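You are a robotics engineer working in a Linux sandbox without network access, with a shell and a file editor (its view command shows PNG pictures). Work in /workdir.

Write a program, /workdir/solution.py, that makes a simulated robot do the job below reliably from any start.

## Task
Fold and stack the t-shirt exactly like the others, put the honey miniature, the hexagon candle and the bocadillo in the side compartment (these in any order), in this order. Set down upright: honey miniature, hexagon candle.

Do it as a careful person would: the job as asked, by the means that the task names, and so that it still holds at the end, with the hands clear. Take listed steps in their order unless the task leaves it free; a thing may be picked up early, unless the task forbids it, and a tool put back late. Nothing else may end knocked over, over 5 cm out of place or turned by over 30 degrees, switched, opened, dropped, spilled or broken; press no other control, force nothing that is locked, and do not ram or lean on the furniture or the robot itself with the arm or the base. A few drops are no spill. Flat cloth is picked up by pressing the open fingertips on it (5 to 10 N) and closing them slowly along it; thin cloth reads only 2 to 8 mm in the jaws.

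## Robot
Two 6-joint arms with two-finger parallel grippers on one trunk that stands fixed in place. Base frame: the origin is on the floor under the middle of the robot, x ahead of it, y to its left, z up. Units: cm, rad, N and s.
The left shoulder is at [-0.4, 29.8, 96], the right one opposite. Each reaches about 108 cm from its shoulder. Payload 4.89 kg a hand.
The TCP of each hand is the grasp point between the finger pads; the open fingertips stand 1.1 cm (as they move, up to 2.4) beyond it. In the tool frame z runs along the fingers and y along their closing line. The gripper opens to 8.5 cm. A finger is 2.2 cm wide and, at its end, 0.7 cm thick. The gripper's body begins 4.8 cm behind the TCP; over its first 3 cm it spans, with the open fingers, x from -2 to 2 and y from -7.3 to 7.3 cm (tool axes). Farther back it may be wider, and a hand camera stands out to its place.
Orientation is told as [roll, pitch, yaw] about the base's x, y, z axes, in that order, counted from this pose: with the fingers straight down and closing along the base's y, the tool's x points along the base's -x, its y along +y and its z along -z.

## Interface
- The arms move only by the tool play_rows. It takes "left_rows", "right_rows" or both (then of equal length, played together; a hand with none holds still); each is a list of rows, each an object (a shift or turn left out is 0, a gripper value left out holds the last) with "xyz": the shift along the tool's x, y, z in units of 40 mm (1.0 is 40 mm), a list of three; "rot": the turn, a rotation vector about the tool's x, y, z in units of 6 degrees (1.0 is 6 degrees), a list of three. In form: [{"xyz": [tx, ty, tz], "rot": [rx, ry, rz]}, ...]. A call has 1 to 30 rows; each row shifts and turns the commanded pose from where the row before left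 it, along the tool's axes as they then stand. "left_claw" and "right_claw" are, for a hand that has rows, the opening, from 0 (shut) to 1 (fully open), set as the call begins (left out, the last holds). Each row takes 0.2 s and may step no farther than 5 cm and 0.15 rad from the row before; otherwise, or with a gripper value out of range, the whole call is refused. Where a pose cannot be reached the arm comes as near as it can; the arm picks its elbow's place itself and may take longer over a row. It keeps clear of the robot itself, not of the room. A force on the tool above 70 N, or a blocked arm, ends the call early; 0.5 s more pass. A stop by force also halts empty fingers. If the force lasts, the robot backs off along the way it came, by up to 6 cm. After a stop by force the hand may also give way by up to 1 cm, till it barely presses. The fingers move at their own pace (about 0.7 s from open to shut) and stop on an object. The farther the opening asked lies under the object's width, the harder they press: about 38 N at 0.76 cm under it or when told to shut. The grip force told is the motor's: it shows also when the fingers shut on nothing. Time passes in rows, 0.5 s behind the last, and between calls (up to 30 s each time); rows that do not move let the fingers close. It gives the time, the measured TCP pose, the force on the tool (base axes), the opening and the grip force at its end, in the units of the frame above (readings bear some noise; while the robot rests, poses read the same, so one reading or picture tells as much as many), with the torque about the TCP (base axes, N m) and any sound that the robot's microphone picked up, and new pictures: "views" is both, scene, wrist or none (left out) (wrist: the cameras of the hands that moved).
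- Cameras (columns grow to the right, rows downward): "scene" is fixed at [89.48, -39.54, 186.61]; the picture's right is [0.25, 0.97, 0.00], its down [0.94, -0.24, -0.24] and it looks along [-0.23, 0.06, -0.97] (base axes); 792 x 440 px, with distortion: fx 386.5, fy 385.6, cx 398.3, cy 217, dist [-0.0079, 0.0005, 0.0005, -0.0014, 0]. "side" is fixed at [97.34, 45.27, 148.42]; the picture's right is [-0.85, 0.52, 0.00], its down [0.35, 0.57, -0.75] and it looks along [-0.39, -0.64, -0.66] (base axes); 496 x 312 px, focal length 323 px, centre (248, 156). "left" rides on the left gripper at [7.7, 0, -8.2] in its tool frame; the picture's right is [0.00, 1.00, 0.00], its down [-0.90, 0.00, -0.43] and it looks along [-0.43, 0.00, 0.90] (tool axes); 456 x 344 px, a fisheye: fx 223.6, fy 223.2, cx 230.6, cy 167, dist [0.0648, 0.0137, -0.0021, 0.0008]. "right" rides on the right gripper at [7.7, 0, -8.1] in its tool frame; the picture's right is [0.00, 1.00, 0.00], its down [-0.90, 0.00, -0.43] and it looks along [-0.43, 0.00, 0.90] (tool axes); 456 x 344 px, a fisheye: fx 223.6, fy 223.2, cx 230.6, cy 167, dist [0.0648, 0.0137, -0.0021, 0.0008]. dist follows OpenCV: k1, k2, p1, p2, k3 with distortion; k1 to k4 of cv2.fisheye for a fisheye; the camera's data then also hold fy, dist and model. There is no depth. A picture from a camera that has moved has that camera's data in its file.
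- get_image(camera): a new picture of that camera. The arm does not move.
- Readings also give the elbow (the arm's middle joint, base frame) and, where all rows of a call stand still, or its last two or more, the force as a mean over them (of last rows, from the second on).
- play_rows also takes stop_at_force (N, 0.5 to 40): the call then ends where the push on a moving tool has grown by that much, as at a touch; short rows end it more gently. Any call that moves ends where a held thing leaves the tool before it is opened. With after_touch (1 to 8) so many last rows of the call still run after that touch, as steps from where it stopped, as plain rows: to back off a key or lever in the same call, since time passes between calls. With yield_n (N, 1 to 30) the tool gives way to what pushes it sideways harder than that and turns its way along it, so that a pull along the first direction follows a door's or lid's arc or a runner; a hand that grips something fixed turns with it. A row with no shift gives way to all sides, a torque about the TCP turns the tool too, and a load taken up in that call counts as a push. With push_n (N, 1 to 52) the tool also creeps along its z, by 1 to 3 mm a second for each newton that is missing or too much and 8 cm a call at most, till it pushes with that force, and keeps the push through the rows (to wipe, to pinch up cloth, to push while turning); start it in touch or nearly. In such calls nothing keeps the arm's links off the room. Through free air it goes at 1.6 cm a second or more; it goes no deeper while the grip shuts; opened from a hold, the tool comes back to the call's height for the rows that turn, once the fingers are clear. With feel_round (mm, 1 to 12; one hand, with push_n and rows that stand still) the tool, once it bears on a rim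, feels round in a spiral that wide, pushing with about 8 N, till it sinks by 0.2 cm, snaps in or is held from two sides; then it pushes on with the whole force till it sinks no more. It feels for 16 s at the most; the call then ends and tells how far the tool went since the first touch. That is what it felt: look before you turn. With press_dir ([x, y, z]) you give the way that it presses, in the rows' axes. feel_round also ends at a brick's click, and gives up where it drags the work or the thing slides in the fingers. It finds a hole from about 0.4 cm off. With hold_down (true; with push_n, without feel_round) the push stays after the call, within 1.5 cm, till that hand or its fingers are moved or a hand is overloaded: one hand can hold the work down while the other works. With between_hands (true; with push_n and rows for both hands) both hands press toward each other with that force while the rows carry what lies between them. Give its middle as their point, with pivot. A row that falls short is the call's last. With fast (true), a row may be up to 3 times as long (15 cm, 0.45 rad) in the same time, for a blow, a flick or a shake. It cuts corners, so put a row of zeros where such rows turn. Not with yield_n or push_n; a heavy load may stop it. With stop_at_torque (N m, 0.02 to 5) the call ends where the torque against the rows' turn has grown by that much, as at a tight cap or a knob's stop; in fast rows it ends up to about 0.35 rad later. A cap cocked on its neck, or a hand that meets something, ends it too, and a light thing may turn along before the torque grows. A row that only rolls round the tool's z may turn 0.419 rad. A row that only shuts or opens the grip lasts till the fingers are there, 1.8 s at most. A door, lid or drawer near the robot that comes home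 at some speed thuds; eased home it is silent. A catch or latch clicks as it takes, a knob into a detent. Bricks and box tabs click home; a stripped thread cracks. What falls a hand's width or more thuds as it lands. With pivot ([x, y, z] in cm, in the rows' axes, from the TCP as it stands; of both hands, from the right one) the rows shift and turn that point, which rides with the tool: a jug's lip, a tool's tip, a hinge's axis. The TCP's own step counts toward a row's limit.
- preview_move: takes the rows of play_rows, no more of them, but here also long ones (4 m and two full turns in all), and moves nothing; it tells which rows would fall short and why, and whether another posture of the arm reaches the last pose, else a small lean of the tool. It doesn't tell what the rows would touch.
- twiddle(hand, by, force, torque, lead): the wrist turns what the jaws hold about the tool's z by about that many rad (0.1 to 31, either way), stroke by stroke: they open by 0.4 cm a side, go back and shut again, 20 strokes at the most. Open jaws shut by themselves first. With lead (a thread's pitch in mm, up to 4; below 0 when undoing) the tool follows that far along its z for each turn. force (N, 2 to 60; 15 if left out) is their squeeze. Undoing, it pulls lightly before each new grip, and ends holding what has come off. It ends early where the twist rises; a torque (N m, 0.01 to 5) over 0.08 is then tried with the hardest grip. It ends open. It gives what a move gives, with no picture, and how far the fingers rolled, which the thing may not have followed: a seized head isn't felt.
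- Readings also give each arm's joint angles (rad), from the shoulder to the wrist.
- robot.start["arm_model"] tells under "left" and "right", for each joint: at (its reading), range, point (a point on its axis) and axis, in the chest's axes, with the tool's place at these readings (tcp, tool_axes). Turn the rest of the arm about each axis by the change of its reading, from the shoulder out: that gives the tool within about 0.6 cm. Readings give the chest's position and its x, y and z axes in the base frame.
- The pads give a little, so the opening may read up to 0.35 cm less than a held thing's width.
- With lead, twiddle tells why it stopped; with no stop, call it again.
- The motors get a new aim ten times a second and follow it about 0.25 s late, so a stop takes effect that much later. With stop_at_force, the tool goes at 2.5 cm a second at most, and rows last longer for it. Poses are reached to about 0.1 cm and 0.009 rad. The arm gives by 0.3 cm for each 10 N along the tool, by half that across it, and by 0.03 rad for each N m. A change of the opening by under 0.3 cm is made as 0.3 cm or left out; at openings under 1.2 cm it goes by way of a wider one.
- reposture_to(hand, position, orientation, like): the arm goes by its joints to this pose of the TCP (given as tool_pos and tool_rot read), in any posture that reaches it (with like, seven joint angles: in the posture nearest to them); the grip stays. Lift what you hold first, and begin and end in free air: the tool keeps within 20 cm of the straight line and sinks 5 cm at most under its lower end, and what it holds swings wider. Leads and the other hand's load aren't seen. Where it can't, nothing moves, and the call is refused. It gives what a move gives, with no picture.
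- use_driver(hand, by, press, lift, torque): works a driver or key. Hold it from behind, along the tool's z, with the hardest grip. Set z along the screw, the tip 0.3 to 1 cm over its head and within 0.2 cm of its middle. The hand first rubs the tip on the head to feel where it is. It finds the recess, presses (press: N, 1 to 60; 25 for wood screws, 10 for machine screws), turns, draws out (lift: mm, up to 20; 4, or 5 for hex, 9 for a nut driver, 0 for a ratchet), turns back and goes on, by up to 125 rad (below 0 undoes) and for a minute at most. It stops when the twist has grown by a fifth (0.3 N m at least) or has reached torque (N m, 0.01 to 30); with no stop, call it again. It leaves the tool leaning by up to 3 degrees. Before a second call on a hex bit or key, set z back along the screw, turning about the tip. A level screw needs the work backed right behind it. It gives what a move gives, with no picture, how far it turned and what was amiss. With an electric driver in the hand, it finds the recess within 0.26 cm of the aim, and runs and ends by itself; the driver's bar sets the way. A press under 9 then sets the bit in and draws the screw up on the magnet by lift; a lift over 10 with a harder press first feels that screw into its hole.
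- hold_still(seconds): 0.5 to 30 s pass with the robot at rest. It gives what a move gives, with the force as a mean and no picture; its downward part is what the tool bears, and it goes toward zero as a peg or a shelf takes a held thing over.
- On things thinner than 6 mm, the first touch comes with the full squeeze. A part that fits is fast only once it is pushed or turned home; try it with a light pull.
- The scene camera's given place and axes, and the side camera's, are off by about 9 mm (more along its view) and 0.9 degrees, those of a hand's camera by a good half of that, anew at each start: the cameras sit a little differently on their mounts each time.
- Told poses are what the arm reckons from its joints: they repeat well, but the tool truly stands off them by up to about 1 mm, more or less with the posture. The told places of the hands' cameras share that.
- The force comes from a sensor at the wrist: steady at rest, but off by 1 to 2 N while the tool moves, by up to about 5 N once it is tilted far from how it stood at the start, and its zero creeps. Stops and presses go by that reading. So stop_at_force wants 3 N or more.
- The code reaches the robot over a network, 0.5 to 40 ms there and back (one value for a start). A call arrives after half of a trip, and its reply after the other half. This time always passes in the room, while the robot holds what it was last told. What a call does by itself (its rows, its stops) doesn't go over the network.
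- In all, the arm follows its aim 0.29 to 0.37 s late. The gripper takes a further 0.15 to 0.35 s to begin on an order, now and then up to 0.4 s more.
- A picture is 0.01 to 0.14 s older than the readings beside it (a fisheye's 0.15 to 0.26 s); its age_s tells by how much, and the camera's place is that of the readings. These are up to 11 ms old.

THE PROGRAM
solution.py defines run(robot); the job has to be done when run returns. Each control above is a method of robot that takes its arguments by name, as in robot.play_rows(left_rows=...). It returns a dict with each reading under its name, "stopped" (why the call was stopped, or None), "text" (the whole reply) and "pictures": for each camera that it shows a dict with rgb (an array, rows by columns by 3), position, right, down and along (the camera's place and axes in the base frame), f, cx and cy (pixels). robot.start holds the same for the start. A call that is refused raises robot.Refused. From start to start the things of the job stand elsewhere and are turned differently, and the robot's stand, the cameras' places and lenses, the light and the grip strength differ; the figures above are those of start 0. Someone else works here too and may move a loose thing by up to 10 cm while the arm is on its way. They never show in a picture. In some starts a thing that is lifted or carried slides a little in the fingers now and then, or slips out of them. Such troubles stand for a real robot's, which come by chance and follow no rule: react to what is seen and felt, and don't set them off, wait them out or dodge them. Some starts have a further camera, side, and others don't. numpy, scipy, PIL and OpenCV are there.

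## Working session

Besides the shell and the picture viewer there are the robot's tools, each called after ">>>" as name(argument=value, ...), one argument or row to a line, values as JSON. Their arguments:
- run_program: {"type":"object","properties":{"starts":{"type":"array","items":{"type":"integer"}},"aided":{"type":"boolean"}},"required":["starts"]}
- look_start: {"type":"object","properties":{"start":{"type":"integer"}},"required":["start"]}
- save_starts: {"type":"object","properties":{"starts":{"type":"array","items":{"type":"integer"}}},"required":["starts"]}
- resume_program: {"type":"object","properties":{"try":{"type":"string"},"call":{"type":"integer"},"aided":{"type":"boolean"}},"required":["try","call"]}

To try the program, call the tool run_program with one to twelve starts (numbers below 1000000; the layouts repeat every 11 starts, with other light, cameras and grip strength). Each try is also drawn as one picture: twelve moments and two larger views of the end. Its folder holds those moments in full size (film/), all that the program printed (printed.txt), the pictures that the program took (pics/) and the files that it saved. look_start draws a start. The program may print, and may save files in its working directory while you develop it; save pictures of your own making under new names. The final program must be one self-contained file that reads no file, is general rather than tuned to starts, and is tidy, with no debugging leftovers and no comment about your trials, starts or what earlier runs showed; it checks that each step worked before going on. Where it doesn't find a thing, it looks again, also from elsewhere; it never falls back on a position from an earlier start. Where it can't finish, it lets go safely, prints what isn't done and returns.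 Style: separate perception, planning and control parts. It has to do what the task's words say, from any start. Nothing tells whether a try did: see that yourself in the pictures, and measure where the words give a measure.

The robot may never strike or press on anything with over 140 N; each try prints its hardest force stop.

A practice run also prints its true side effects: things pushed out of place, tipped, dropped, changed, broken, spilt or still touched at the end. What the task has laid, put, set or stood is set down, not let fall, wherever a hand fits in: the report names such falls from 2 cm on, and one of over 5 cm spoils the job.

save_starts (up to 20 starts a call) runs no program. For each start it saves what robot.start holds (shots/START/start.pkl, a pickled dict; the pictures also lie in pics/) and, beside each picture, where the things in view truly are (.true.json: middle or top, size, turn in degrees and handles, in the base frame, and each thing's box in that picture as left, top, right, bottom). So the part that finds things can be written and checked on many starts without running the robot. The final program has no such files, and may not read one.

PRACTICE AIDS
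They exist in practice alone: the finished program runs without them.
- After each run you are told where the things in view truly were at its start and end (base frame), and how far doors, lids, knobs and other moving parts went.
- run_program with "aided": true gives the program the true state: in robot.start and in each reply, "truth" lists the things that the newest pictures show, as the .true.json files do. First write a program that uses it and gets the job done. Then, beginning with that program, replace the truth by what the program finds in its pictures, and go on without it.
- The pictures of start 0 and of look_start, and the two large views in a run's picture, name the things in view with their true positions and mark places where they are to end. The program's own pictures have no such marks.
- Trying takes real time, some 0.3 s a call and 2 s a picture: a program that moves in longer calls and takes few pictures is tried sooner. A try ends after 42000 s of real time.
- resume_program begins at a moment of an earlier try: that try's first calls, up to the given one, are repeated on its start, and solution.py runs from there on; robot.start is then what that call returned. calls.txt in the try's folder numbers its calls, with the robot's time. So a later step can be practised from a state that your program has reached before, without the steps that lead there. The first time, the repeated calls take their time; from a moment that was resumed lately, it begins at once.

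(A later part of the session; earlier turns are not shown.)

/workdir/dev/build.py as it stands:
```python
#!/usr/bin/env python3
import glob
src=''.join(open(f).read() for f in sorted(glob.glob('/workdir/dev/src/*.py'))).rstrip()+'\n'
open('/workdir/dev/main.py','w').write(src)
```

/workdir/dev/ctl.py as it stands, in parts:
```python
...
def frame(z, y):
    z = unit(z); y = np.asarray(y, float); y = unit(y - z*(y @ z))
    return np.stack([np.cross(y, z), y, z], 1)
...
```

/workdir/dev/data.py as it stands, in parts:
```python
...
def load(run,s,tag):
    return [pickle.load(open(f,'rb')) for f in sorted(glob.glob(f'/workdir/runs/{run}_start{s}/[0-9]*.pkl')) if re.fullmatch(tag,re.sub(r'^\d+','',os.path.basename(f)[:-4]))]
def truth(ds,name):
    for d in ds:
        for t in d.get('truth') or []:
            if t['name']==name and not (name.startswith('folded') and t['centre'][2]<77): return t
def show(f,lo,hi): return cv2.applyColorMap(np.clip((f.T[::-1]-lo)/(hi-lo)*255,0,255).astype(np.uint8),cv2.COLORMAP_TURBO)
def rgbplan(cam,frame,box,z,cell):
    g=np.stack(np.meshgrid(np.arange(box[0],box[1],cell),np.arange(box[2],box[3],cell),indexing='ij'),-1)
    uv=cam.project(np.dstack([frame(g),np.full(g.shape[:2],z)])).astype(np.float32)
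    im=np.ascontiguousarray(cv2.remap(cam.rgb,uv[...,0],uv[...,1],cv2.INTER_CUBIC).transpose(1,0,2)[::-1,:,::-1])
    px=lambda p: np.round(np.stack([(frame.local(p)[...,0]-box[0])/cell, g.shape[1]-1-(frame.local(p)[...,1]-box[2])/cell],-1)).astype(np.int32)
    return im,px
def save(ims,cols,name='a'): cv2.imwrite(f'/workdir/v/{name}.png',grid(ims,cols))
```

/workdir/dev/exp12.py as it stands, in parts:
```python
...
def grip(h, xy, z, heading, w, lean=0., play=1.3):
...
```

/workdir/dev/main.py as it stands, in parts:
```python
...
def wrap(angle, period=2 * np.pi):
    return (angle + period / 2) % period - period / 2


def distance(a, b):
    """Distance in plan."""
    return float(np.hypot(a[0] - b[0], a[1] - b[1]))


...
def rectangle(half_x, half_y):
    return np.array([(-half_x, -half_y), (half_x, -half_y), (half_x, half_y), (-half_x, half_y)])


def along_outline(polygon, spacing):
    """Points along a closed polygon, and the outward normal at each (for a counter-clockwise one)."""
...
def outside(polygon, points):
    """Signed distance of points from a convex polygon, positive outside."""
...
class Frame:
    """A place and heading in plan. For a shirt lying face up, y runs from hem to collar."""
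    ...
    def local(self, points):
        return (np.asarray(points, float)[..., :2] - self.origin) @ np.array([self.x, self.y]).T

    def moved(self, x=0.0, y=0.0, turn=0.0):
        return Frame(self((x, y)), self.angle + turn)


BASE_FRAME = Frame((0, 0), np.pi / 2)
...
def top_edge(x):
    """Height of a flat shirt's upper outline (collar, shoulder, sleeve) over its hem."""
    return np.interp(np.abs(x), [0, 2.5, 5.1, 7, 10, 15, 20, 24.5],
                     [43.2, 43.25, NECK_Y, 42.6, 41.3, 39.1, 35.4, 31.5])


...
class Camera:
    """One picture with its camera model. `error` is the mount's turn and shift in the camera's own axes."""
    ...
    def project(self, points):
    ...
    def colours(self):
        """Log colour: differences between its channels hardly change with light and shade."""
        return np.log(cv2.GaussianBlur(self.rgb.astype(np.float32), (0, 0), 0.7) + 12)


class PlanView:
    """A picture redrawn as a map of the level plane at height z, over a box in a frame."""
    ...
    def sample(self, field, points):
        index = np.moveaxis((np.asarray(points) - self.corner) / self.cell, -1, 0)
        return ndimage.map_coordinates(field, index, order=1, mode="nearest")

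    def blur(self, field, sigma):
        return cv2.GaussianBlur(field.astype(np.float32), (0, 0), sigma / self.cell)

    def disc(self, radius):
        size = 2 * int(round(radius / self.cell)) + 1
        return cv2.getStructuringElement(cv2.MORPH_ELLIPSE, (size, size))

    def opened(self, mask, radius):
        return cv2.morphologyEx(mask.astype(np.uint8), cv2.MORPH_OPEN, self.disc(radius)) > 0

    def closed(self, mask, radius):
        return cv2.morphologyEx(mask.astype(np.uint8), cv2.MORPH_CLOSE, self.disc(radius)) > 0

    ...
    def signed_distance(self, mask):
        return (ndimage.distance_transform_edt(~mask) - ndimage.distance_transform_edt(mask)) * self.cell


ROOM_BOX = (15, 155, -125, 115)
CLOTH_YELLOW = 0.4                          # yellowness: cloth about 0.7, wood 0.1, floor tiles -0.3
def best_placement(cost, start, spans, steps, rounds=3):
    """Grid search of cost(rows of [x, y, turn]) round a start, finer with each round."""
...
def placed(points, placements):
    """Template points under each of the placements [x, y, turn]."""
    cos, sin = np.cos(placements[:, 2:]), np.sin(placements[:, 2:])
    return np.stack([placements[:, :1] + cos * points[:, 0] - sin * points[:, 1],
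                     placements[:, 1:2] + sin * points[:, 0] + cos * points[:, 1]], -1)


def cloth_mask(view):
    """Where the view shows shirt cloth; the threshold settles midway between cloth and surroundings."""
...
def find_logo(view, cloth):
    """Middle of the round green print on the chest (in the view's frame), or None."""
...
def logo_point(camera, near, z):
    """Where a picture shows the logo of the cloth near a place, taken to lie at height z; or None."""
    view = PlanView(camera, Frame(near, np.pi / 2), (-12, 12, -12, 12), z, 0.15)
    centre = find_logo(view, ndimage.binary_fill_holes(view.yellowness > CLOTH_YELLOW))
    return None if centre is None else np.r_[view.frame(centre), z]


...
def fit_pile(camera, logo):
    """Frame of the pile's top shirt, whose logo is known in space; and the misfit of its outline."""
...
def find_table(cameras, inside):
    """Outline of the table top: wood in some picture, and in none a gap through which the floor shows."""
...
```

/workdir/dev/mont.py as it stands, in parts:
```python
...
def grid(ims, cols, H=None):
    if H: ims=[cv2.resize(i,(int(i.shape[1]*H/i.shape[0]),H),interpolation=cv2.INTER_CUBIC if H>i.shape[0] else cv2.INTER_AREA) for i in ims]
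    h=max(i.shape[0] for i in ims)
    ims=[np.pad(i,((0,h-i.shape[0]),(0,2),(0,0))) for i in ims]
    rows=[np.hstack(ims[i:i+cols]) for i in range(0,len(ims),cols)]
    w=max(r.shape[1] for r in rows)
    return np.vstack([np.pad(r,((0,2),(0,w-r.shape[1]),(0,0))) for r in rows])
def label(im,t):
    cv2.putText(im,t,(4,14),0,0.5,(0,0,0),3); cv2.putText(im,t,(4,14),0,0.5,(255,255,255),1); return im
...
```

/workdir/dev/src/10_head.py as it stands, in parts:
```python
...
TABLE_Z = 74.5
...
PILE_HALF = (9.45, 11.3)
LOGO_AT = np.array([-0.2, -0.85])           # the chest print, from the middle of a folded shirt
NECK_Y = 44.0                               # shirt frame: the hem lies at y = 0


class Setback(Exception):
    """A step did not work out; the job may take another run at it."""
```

View /workdir/v/a.png

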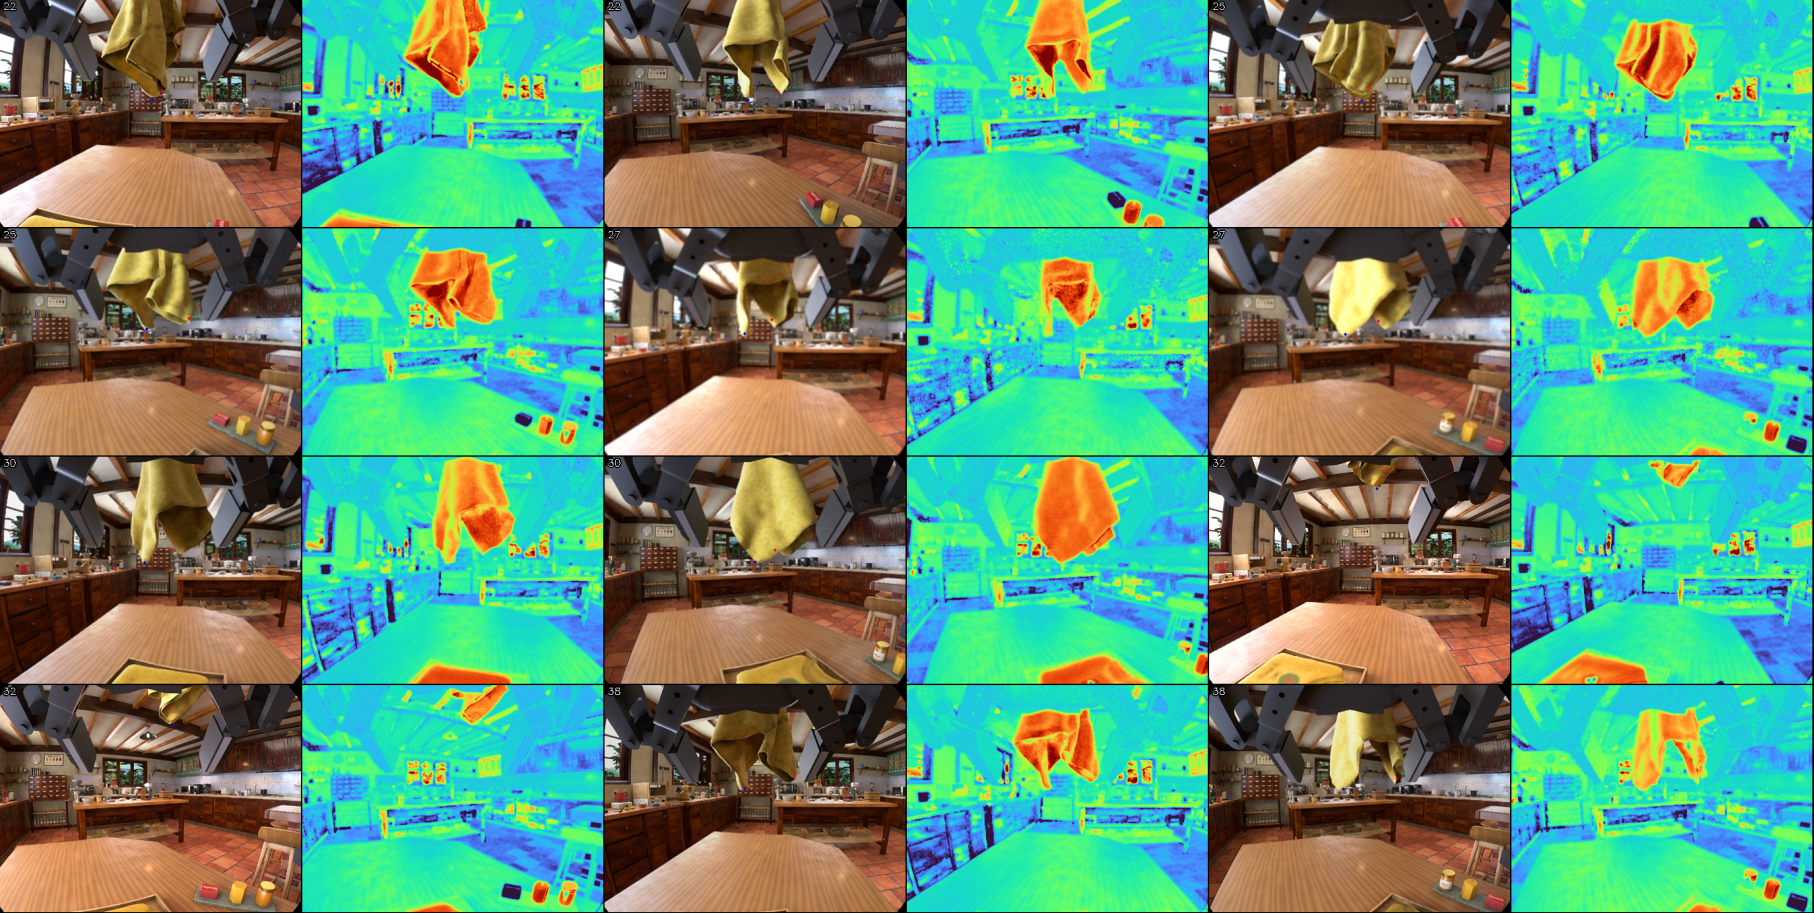

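View /workdir/v/b.png

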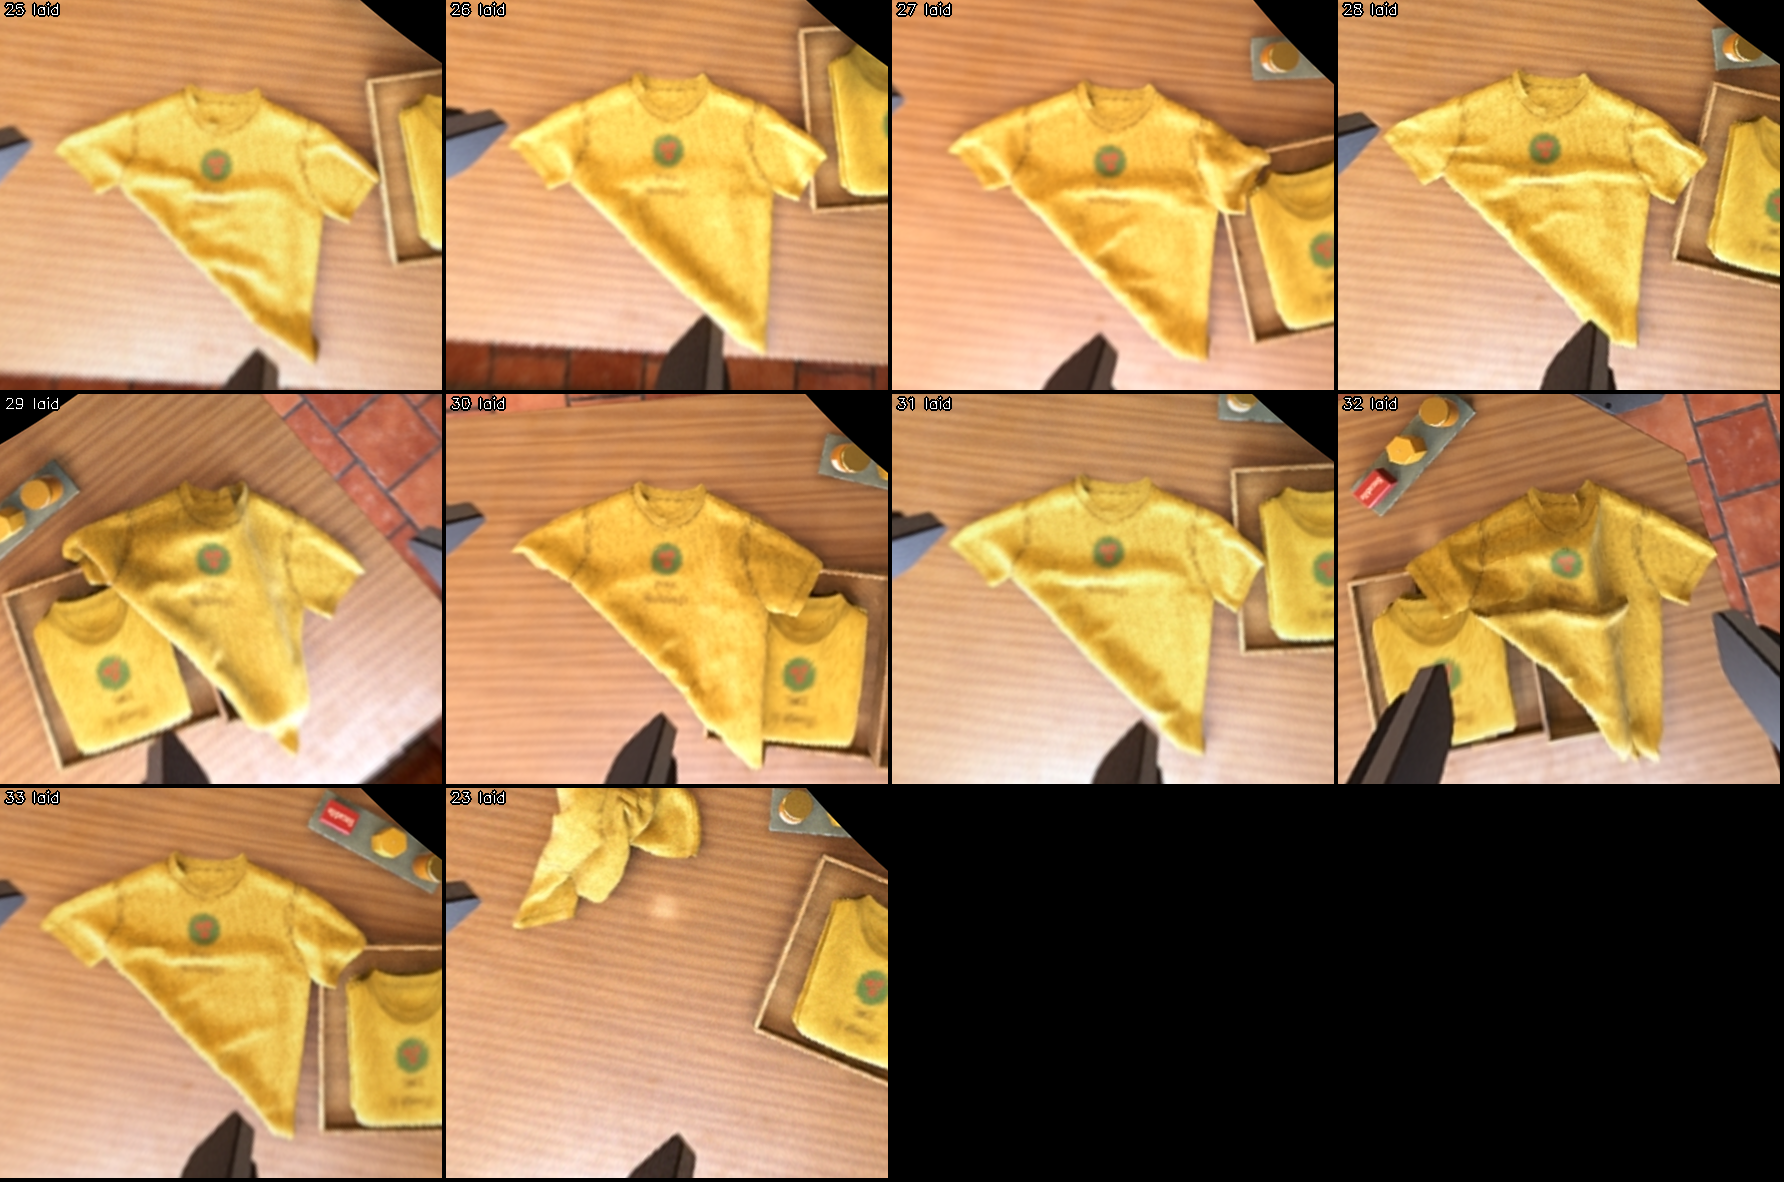

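```bash
cd /workdir/dev; cat > src/50_shirt_eyes.py <<'E'
def spot_loose_cloth(cameras, table, pile):
    """Rough place of the shirt wherever it lies on the table beside the pile, or None."""
    votes = 0
    for camera in cameras:
        view = PlanView(camera, BASE_FRAME, ROOM_BOX, TABLE_Z + 3, 1.0)
        offset = np.linalg.norm(view.grid - camera.position[:2], axis=-1)
        steepness = np.cos(np.arctan2(offset, camera.position[2] - TABLE_Z))
        votes = votes + view.opened(view.yellowness > CLOTH_YELLOW, 3) * steepness ** 3
    free = (outside(table, view.grid) < 8) & (outside(pile(rectangle(*PILE_HALF)), view.grid) > 5)
    votes = view.blur(votes * free, 5)
    return view.grid.reshape(-1, 2)[votes.argmax()] if votes.max() > 0.15 else None


def cloth_footprint(cameras, near, pile):
    """Outline of the loose cloth near a place, as far as all pictures agree that it covers the table; or None."""
    cloth, seen = True, False
    for camera in cameras:
        view = PlanView(camera, Frame(near, np.pi / 2), (-42, 42, -42, 42), TABLE_Z + 0.4, 0.25)
        hidden = ~view.seen | (view.warmth < 0.25)
        cloth = cloth & (cloth_mask(view) | hidden)
        seen = seen | ~hidden
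    places = view.frame(view.grid)
    blobs = view.blobs(view.opened(cloth & seen & (outside(pile(rectangle(*PILE_HALF)), places) > 2), 0.6), 60)
    if not blobs:
        return None
    blob = min(blobs, key=lambda b: np.linalg.norm(view.grid[b], axis=1).min())
    return Footprint(places[blob].mean(0), places[blob & ~ndimage.binary_erosion(blob)])


def hanging_cloth(cameras, grip):
    """Points of the shirt that hangs from a grip: what looks like cloth from every side."""
    cell = 0.4
    across, down = np.arange(-16, 16, cell), np.arange(-60, -20, cell)
    points = grip[:3] + np.stack(np.meshgrid(across, across, down, indexing="ij"), -1)
    solid = np.ones(points.shape[:3], bool)
    for camera in cameras:
        red, green, blue = np.moveaxis(camera.colours(), -1, 0)
        cloth = ((2 * green - red - blue > 0.33) & (green - red < 0.03)).astype(np.uint8)
        cloth = cv2.morphologyEx(cv2.morphologyEx(cloth, cv2.MORPH_OPEN, np.ones((3, 3))), cv2.MORPH_CLOSE, np.ones((3, 3)))
        pixels = camera.project(points[solid])
        solid[solid] = ndimage.map_coordinates(cloth, pixels.T[::-1], order=0) > 0
    labels, count = ndimage.label(solid, np.ones((3, 3, 3)))
    if count == 0:
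        return None
    cloth = points[labels == np.bincount(labels[solid]).argmax()]
    return cloth if len(cloth) * cell ** 3 > 8 else None


def lowest_point(cloth):
    bottom = cloth[cloth[:, 2] < cloth[:, 2].min() + 0.9]
    lowest = bottom[bottom[:, 2] < bottom[:, 2].min() + 0.1]
    seed = lowest[np.linalg.norm(lowest - np.median(lowest, 0), axis=1).argmin()]
    return np.r_[bottom[np.linalg.norm(bottom - seed, axis=1) < 2.5, :2].mean(0), seed[2]]


def fit_collar(camera, expected, pile):
    """Frame of a shirt laid out near the expected one, by its shoulder line; its misfit; and whether it lies face up."""
    view = PlanView(camera, expected.moved(y=42), (-48, 48, -45, 30), TABLE_Z + 0.3, 0.2)
    cloth = view.opened(cloth_mask(view), 0.4)
    gap = view.signed_distance(cloth)
    xs = np.r_[np.arange(-17, 17.1, 1.0), np.arange(-7, 7.1, 1.0)]
    edge = np.c_[xs, top_edge(xs) - 42]
    body = np.array([(x, y) for x in (-12, -6, 0, 6, 12) for y in (-5, -11)] + [(0, -17)])

    def cost(placements):
        return (np.minimum(np.abs(view.sample(gap, placed(edge, placements))), 1.5).mean(1)
                + np.clip(view.sample(gap, placed(body, placements)) + 1, 0, 3).mean(1))

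    best, misfit = best_placement(cost, (0, 0, 0), (12, 12, 0.64), (0.8, 0.8, 0.08))
    if misfit > GOOD_COLLAR:
        best, misfit = best_placement(cost, (0, -12, 0), (34, 26, np.pi), (1.5, 1.5, 0.15), 4)
    shirt = view.frame.moved(*best).moved(y=-42)
    chest = np.linalg.norm(view.frame(view.grid) - shirt((0, CHEST_Y)), axis=-1) < 8
    logo = find_logo(view, cloth & chest & (outside(pile(rectangle(*PILE_HALF)), view.frame(view.grid)) > 0))
    return shirt, misfit, logo is not None and distance(view.frame(logo), shirt((0, CHEST_Y))) < 4


def judge_fold(camera, pile, top):
    """How far the cloth sticks out past the pile's edges, and how far its logo lies from the one beneath."""
    view = PlanView(camera, pile, (-24, 24, -24, 24), top + 1.5, 0.2)
    cloth = view.opened(cloth_mask(view), 0.4)
    blobs = view.blobs(cloth, 200)
    logo = logo_point(camera, pile(LOGO_AT), top + 2.5)
    if not blobs or logo is None:
        return np.inf, np.inf
    return float((np.abs(view.grid[blobs[0]]) - PILE_HALF).max()), distance(logo, pile(LOGO_AT))


E
cat > src/55_gift_eyes.py <<'E'
def spot_gifts(camera, table, pile):
    """Rough places of small yellow and red things on the table, as (colour sign, place); yellow is +1."""
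    found = []
    for sign, z in ((1, TABLE_Z + 5), (-1, TABLE_Z + 3)):
        extent = 0.85 * (camera.position[2] - z)
        view = PlanView(camera, Frame(camera.position, np.pi / 2), (-extent, extent, -extent, extent), z, 0.25)
        mask = view.yellowness > 0.36 if sign > 0 else view.closed(view.yellowness < -0.5, 0.8)
        for blob in view.blobs(view.opened(mask, 0.9), 5):
            place = view.frame(view.grid[blob].mean(0))
            around = view.yellowness[cv2.dilate(blob.astype(np.uint8), view.disc(1.5)) > cv2.dilate(blob.astype(np.uint8), view.disc(0.7))]
            if (blob.sum() * view.cell ** 2 < 45 and outside(table, place) < -1 and np.median(around) > -0.12
                    and outside(pile(rectangle(*PILE_HALF)), place) > 1):
                found.append((sign, place))
    return found


def fit_gift(camera, sign, near, floor):
    """The gift standing near a place, by the outline of its top in a picture from straight above; or None."""
    fits = []
    for kind in GIFT_KINDS:
        if kind.sign != sign:
            continue
        view = PlanView(camera, Frame(near, np.pi / 2), (-8, 8, -8, 8), floor + kind.height, 0.1)
        colour = np.clip(sign * (view.yellowness - 0.12), 0, 0.4)
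        points, normals = along_outline(kind.outline, 0.3)

        def cost(placements):
            inner, outer = (view.sample(colour, placed(points + normals * d, placements)) for d in (-0.22, 0.22))
            return -(inner - outer).mean(1) / 0.4

        best, score = best_placement(cost, (0, 0, 0), (3, 3, kind.symmetry / 2), (0.25, 0.25, 0.13))
        fits.append(Gift(kind, view.frame(best[:2]), best[2], -score))
    best = max(fits, key=lambda gift: gift.score)
    return best if best.score > 0.3 else None


E
python - <<'E'
s=open('src/10_head.py').read()
s=s.replace('''NECK_Y = 44.0                               # shirt frame: the hem lies at y = 0
''','''NECK_Y = 44.0                               # shirt frame: the hem lies at y = 0
CHEST_Y = 32.0
GOOD_COLLAR = 0.55                          # mean misfit of a shoulder line that lies flat


def regular_polygon(radius, corners):
    angles = np.arange(corners) * 2 * np.pi / corners
    return radius * np.c_[np.cos(angles), np.sin(angles)]


# A gift's outline is that of its top; the jaws close along its y, where it is `width` wide.
GiftKind = namedtuple("GiftKind", "name sign outline symmetry width height")
GIFT_KINDS = (
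    GiftKind("honey miniature", 1, regular_polygon(1.95, 36), 0.0, 4.2, 5.7),
    GiftKind("hexagon candle", 1, regular_polygon(2.08, 6), np.pi / 3, 3.6, 5.0),
    GiftKind("bocadillo", -1, np.array([(-2.5, -1.7), (2.5, -1.7), (2.5, 1.7), (-2.5, 1.7)]), np.pi, 3.4, 2.6),
)
Gift = namedtuple("Gift", "kind place angle score")
Footprint = namedtuple("Footprint", "middle outline")
''')
open('src/10_head.py','w').write(s)
E
python build.py; cat > t28.py <<'E'
from main import *; from data import *; import time, main
CAL=pickle.load(open('cal13.pkl','rb')); W={}
for s in S13:
    sv=load('013',s,'survey.*'); al=load('013',s,'.*'); cal=load('013',s,'(pile|cal).*'); err=CAL[s]; t=truth(al,'folded yellow t-shirt')
    logo=logo_point(Camera(cal[0]['pic'],err),t['centre'],79.15); T=fit_pile(Camera(cal[0]['pic'],err),logo)[0]; cams=[Camera(d['pic']) for d in sv]+[Camera(d['pic'],err) for d in cal]; tab=find_table(cams,logo)
    names=('honey miniature', 'hexagon candle', 'bocadillo'); G=np.array([truth(al,n)['centre'][:2] for n in names]); t0=time.time()
    heap=spot_loose_cloth(cams,tab,T); out=f"{s} heap {heap-truth(al,'yellow t-shirt')['centre'][:2]} |"
    for c in cams[:4]+[Camera(d['pic'],err) for d in load('013',s,'board.*')]:
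        g=spot_gifts(c,tab,T); e=[np.linalg.norm(G-p,axis=1).min() for _,p in g]; out+=f' {sum(x<4 for x in e)}+{sum(x>=4 for x in e)}'
    out+=' |'
    for n,d in zip(names,load('013',s,'gift.*')):
        t=truth(al,n); cam=Camera(d['pic'],err); g=fit_gift(cam,-1 if n[0]=='b' else 1,np.array(t['centre'][:2])+[1,-1.5],75.3)
        K=main.GIFT_KINDS; main.GIFT_KINDS=[k for k in K if k.name!=n]; o=fit_gift(cam,1,t['centre'],75.3) if n[0]!='b' else None; main.GIFT_KINDS=K
        out+=f" {g.kind.name[:3]} {distance(g.place,t['centre']):.2f} {np.degrees(wrap(g.angle-np.radians(t['yaw']),g.kind.symmetry or .001)):.0f}d s{g.score:.2f}/{o.score if o else 0:.2f}"
    print(out,'t%.1f'%(time.time()-t0)); W[s]=dict(table=tab,pile=(T.origin,T.angle),gifts=G)
pickle.dump(W,open('world13.pkl','wb'))
for s in (22,23,25,26,27,28,29,30,31,32,33,38):
    ds=load('012',s,'hang.*')[:2]; t0=time.time(); cl=hanging_cloth([Camera(d['pic']) for d in ds],ds[0]['hand']); k=np.array(truth(ds[1:],'yellow t-shirt')['own_corners']); out=f'{s} tip {lowest_point(cl)-k[1]} vol {len(cl)*.064:.0f} t{time.time()-t0:.1f}'
    for d in load('012',s,'laid_right'):
        t=truth(load('012',s,'pile.*'),'folded yellow t-shirt'); t0=time.time(); F,m,up=fit_collar(Camera(d['pic']),Frame(*d['frame']),Frame(t['centre'],np.radians(t['yaw']+90)))
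        out+=f" collar {m:.2f} {up} neck {F.local(np.array(truth([d],'yellow t-shirt')['neck']))} {F.angle-d['frame'][1]:.2f} t{time.time()-t0:.1f}"
    for d in load('012',s,'done2_right'):
        T=Frame(*d['frame']).moved(y=22); out+=' judge %.1f %.1f'%judge_fold(Camera(d['pic']),T,79.2)
    print(out)
E
python t28.py
```

```text
44 heap [-1.6  0.5] | 3+0 0+0 2+0 3+0 3+1 3+0 | hon 0.08 0d s0.93/0.70 hon 0.19 0d s0.86/0.86 boc 0.18 1d s0.75/0.00 t0.5
45 heap [-2.2  0.1] | 3+1 0+0 2+1 3+0 2+0 2+0 | hon 0.10 -0d s0.86/0.69 hex 0.04 0d s0.82/0.72 boc 0.09 1d s0.52/0.00 t0.5
134 heap [-1.2 -0.3] | 3+1 3+0 0+0 1+0 3+0 3+0 | hon 0.08 0d s0.90/0.73 hex 0.06 -0d s0.83/0.78 boc 0.12 0d s0.70/0.00 t0.5
47 heap [-4.4  1.9] | 2+0 0+0 2+0 3+0 2+1 3+1 | hon 0.10 0d s0.89/0.71 hex 0.03 -0d s0.80/0.79 boc 0.09 0d s0.75/0.00 t0.5
48 heap [-2.9 -0.3] | 3+0 0+0 3+0 3+0 2+0 1+0 | hon 0.04 0d s0.85/0.69 hex 0.04 -0d s0.82/0.75 boc 0.06 -0d s0.60/0.00 t0.5
49 heap [-1.8  0.5] | 3+0 0+0 3+0 3+0 2+0 3+0 | hon 0.12 -0d s0.89/0.72 hex 0.03 1d s0.85/0.79 boc 0.08 0d s0.60/0.00 t0.5
50 heap [-3.2  2.2] | 3+0 0+0 3+1 3+0 3+0 3+0 | hon 0.06 -0d s0.75/0.55 hon 0.10 -0d s0.72/0.72 boc 0.11 -0d s0.84/0.00 t0.5
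51 heap [-1.1  0.6] | 3+0 0+0 3+0 3+0 3+0 2+0 | hon 0.18 -0d s0.92/0.69 hex 0.04 -1d s0.84/0.79 boc 0.12 0d s0.70/0.00 t0.4
52 heap [-1.8  1. ] | 2+0 0+0 3+0 0+0 3+0 3+0 | hon 0.04 -0d s0.88/0.73 hex 0.09 -0d s0.84/0.78 boc 0.11 0d s0.56/0.00 t0.6
53 heap [-2.4  1.8] | 3+0 0+0 2+0 3+2 2+0 3+1 | hon 0.04 -0d s0.76/0.62 hex 0.06 2d s0.76/0.65 boc 0.14 1d s0.57/0.00 t0.4
54 heap [-2.4  1.9] | 3+0 0+0 3+1 1+0 2+0 2+0 | hon 0.06 0d s0.90/0.73 hex 0.12 -0d s0.81/0.71 boc 0.08 -0d s0.77/0.00 t0.5
145 heap [-0.2 -1.3] | 3+0 3+0 0+1 2+0 3+0 3+0 | hon 0.14 0d s0.89/0.73 hex 0.06 -0d s0.85/0.79 boc 0.08 0d s0.59/0.00 t0.5
22 tip [-0.46  0.29  1.5 ] vol 4943 t0.1
23 tip [ 1.4  -1.47  0.8 ] vol 4573 t0.1 collar 1.14 False neck [13.84 78.74] 1.24 t0.3
25 tip [-0.65  0.99  0.4 ] vol 5488 t0.1 collar 0.22 True neck [-0.34 43.29] -0.07 t0.2 judge 1.5 0.5
26 tip [ 0.35 -0.64  0.8 ] vol 3578 t0.1 collar 0.18 True neck [-0.46 43.2 ] -0.02 t0.2 judge 3.9 1.0
27 tip [-9.22 -1.59  1.5 ] vol 3724 t0.1 collar 0.17 True neck [ 0.26 43.05] -0.06 t0.2 judge 1.5 0.9
28 tip [-9.16  6.15  0.7 ] vol 5154 t0.1 collar 0.17 True neck [ 0.09 43.16] -0.06 t0.2 judge 1.1 1.5
29 tip [-8.16  6.33  2.  ] vol 1917 t0.1 collar 0.24 True neck [ 1.44 43.17] -0.02 t0.2 judge 1.3 2.6
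30 tip [-1.02 -0.16  0.4 ] vol 6933 t0.1 collar 0.13 True neck [-0.12 43.75] -0.06 t0.2 judge 1.3 0.5
31 tip [ 0.17 -0.44  0.5 ] vol 2417 t0.1 collar 0.20 True neck [-0.56 43.97] -0.04 t0.2 judge 1.7 1.2
32 tip [-2.78  6.22 -1.4 ] vol 226 t0.1 collar 0.28 False neck [ 0.51 42.94] 0.06 t0.1 judge 1.2 1.1
33 tip [ 1.1  -1.76  0.2 ] vol 3033 t0.1 collar 0.22 True neck [ 0.37 42.82] -0.04 t0.2 judge 2.3 2.1
38 tip [ 0.83 -0.84 -0.1 ] vol 3170 t0.1
```

```bash
cd /workdir/dev; cat > t29.py <<'E'
from main import *; from data import *; import time, main
CAL=pickle.load(open('cal13.pkl','rb')); W=pickle.load(open('world13.pkl','rb')); ims=[]
for s in (45,47,48,53,54,44):
    w=W[s]
    for d in load('013',s,'board.*'):
        cam=Camera(d['pic'],CAL[s]); F=Frame(w['gifts'].mean(0),0); box=(-22,22,-18,18); im,px=rgbplan(cam,F,box,78.5,.14)
        for sg,p in spot_gifts(cam,w['table'],Frame(*w['pile'])): cv2.circle(im,tuple(px(p)),5,(255,0,0) if sg>0 else (0,255,0),2)
        ims+=[label(im,str(s)),show(PlanView(cam,F,box,78.5,.14).yellowness,-.9,.9)]
save(ims,6)
E
python t29.py
```

```text
(no output)
```

View /workdir/v/a.png

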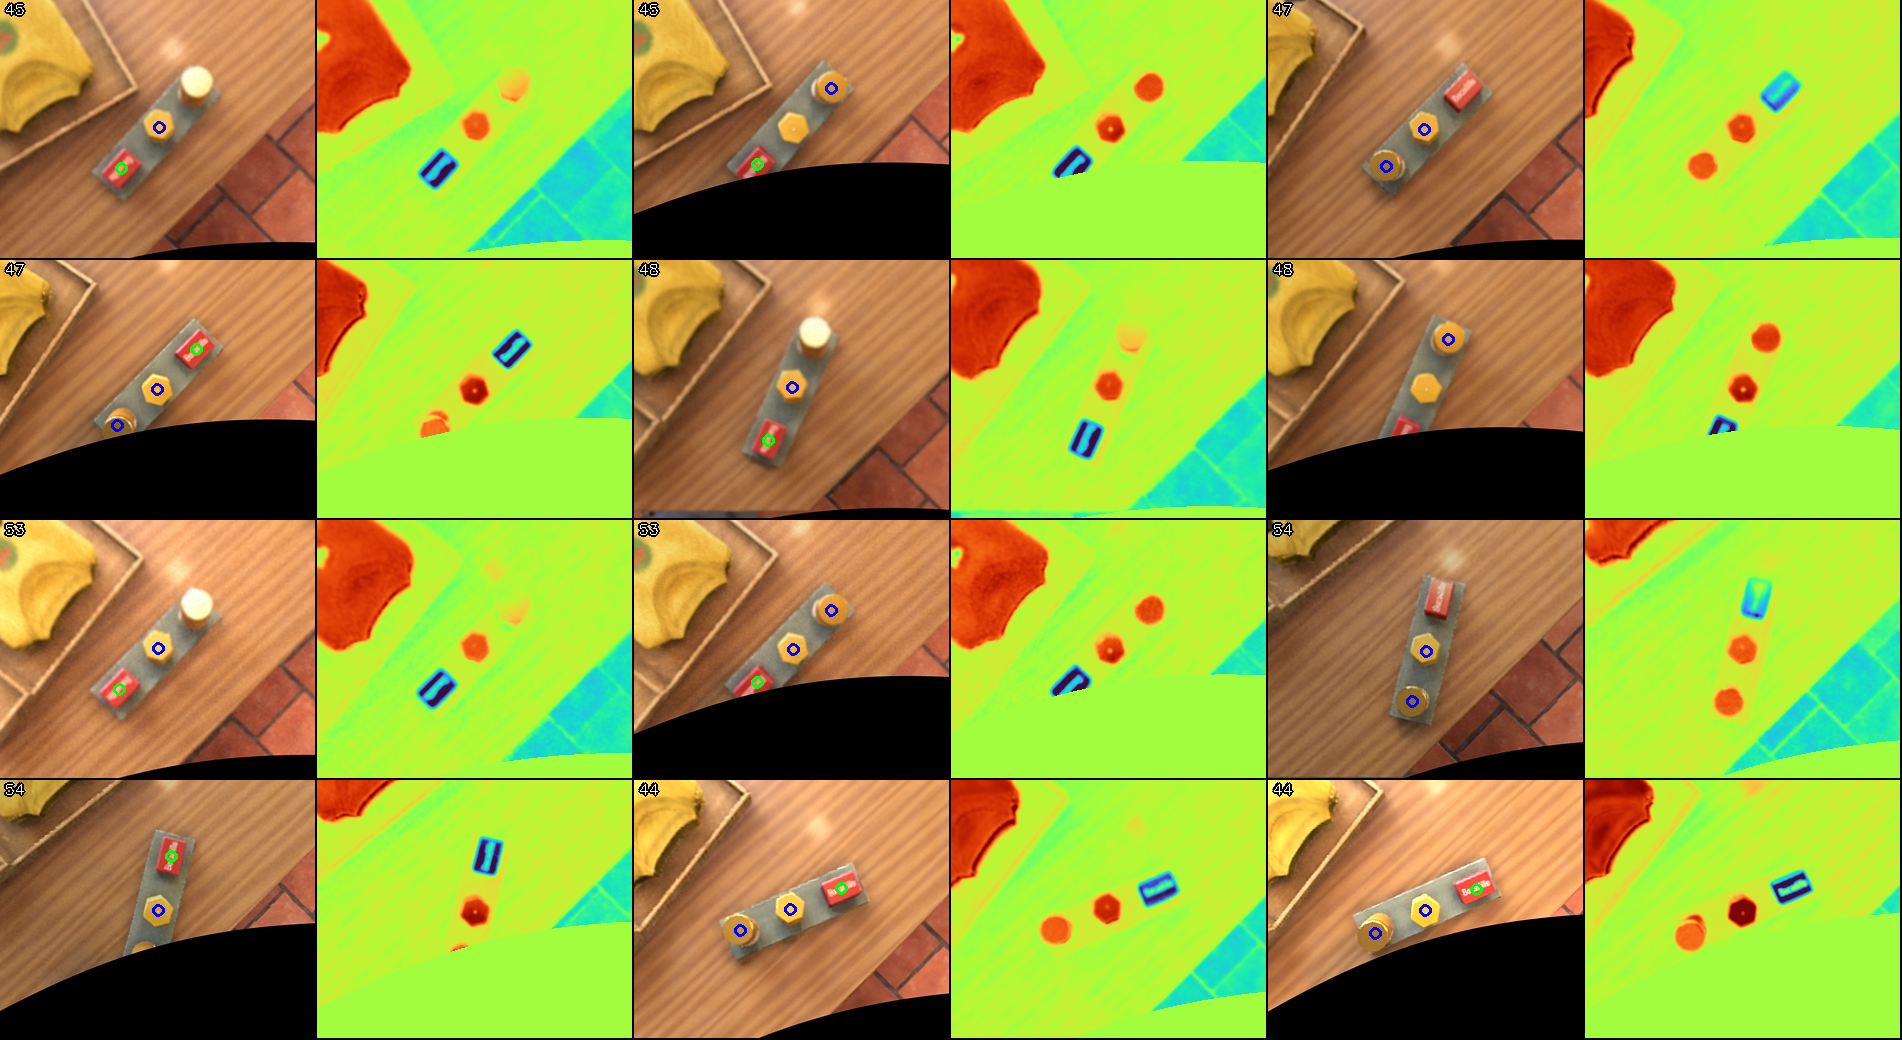

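```bash
cd /workdir/dev; cat > t27.py <<'E'
from main import *; from data import *; import time
ims=[]
for s in (27,28,29,22,23,33):
    for d in load('012',s,'hang.*')[:2]:
        cam=Camera(d['pic']); c=cam.colours(); y=2*c[...,1]-c[...,0]-c[...,2]
        k=np.array(truth([d],'yellow t-shirt')['own_corners']); u=cam.project(k[1]); M=np.array([[-2.5,0,150+2.5*u[0]],[0,-2.5,190+2.5*u[1]]]); W=lambda i: cv2.warpAffine(i,M,(300,250),flags=cv2.INTER_CUBIC)
        im=W(np.ascontiguousarray(cam.rgb[...,::-1])); yy=show(W(y).T[:,::-1],-.5,.9)
        for i in (1,2):
            for q in (im,yy): cv2.circle(q,tuple((M@np.r_[cam.project(k[i]),1]).astype(int)),2,(255,0,0) if i==1 else (0,0,0),-1)
        ims+=[label(im,str(s)),yy]
save(ims,6)
E
python t27.py
```

```text
(no output)
```

View /workdir/v/a.png

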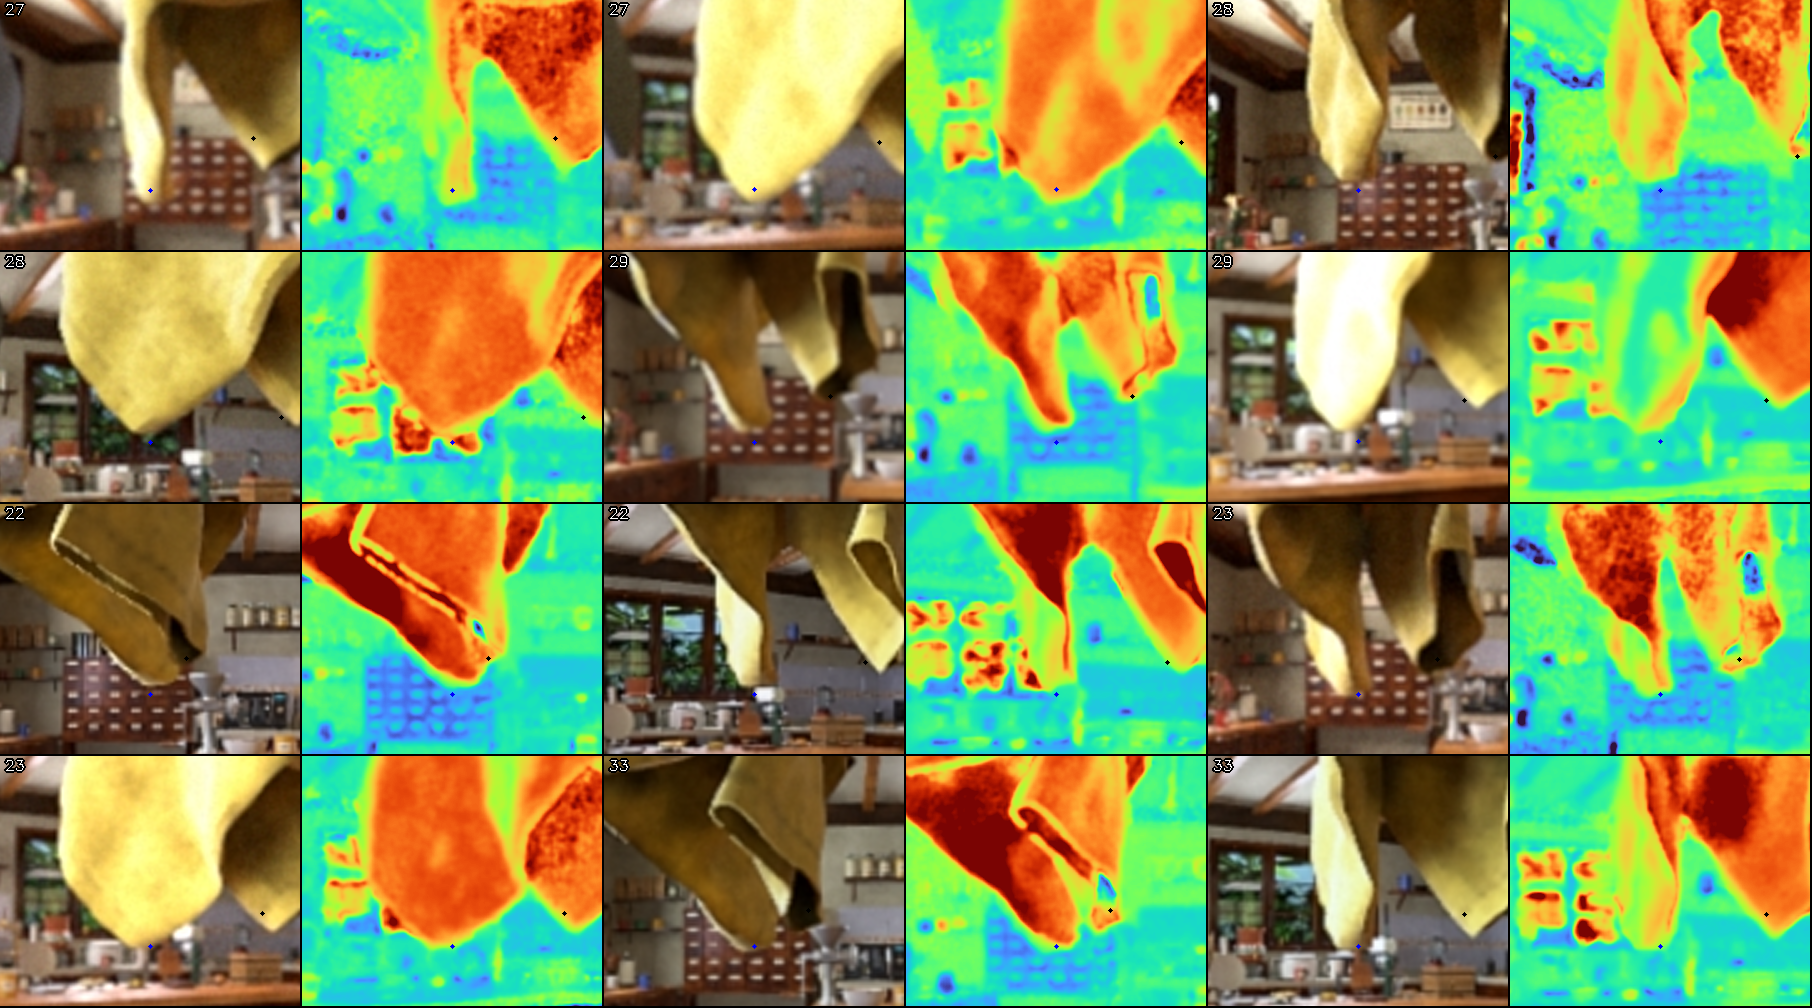

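```bash
cd /workdir/dev; grep -h '!!' ../runs/01[012]_start*/log.txt | sed 's/[0-9.]\+/N/g' | cut -c1-190 | sort | uniq -c | sort -rn | head -12; cat ../runs/012_start2[35]/printed.txt | head; grep -h -A1 "slip" ../runs/012_start*/log.txt | cut -c1-200
```

```text
     29    !! left hand out of reach, approached as far as the arm can: row N (row N: joint N at its end (N is at the shoulder); short by N cm and N rad)
      5    !! stopped in row N (left hand): the held thing left the tool; the commanded pose is now the measured one
      2    !! stopped in row N (right hand): the held thing left the tool; the commanded pose is now the measured one
#108 [154.5s r2779]   slip R[ 49.  -26.6] z79.19 F[0.4 0.5 1. ] w2.81 stopped in row 6 (right hand): the held thing left the tool; the commanded pose is now the measured one
{'name': 'bocadillo', 'centre': [54.1, -35.4, 76.3], 'size': [5.0, 3.4, 2.6], 'yaw': -44.0, 'tilt': 17, 'foot_top_z': [74.5, 78.0]}
```

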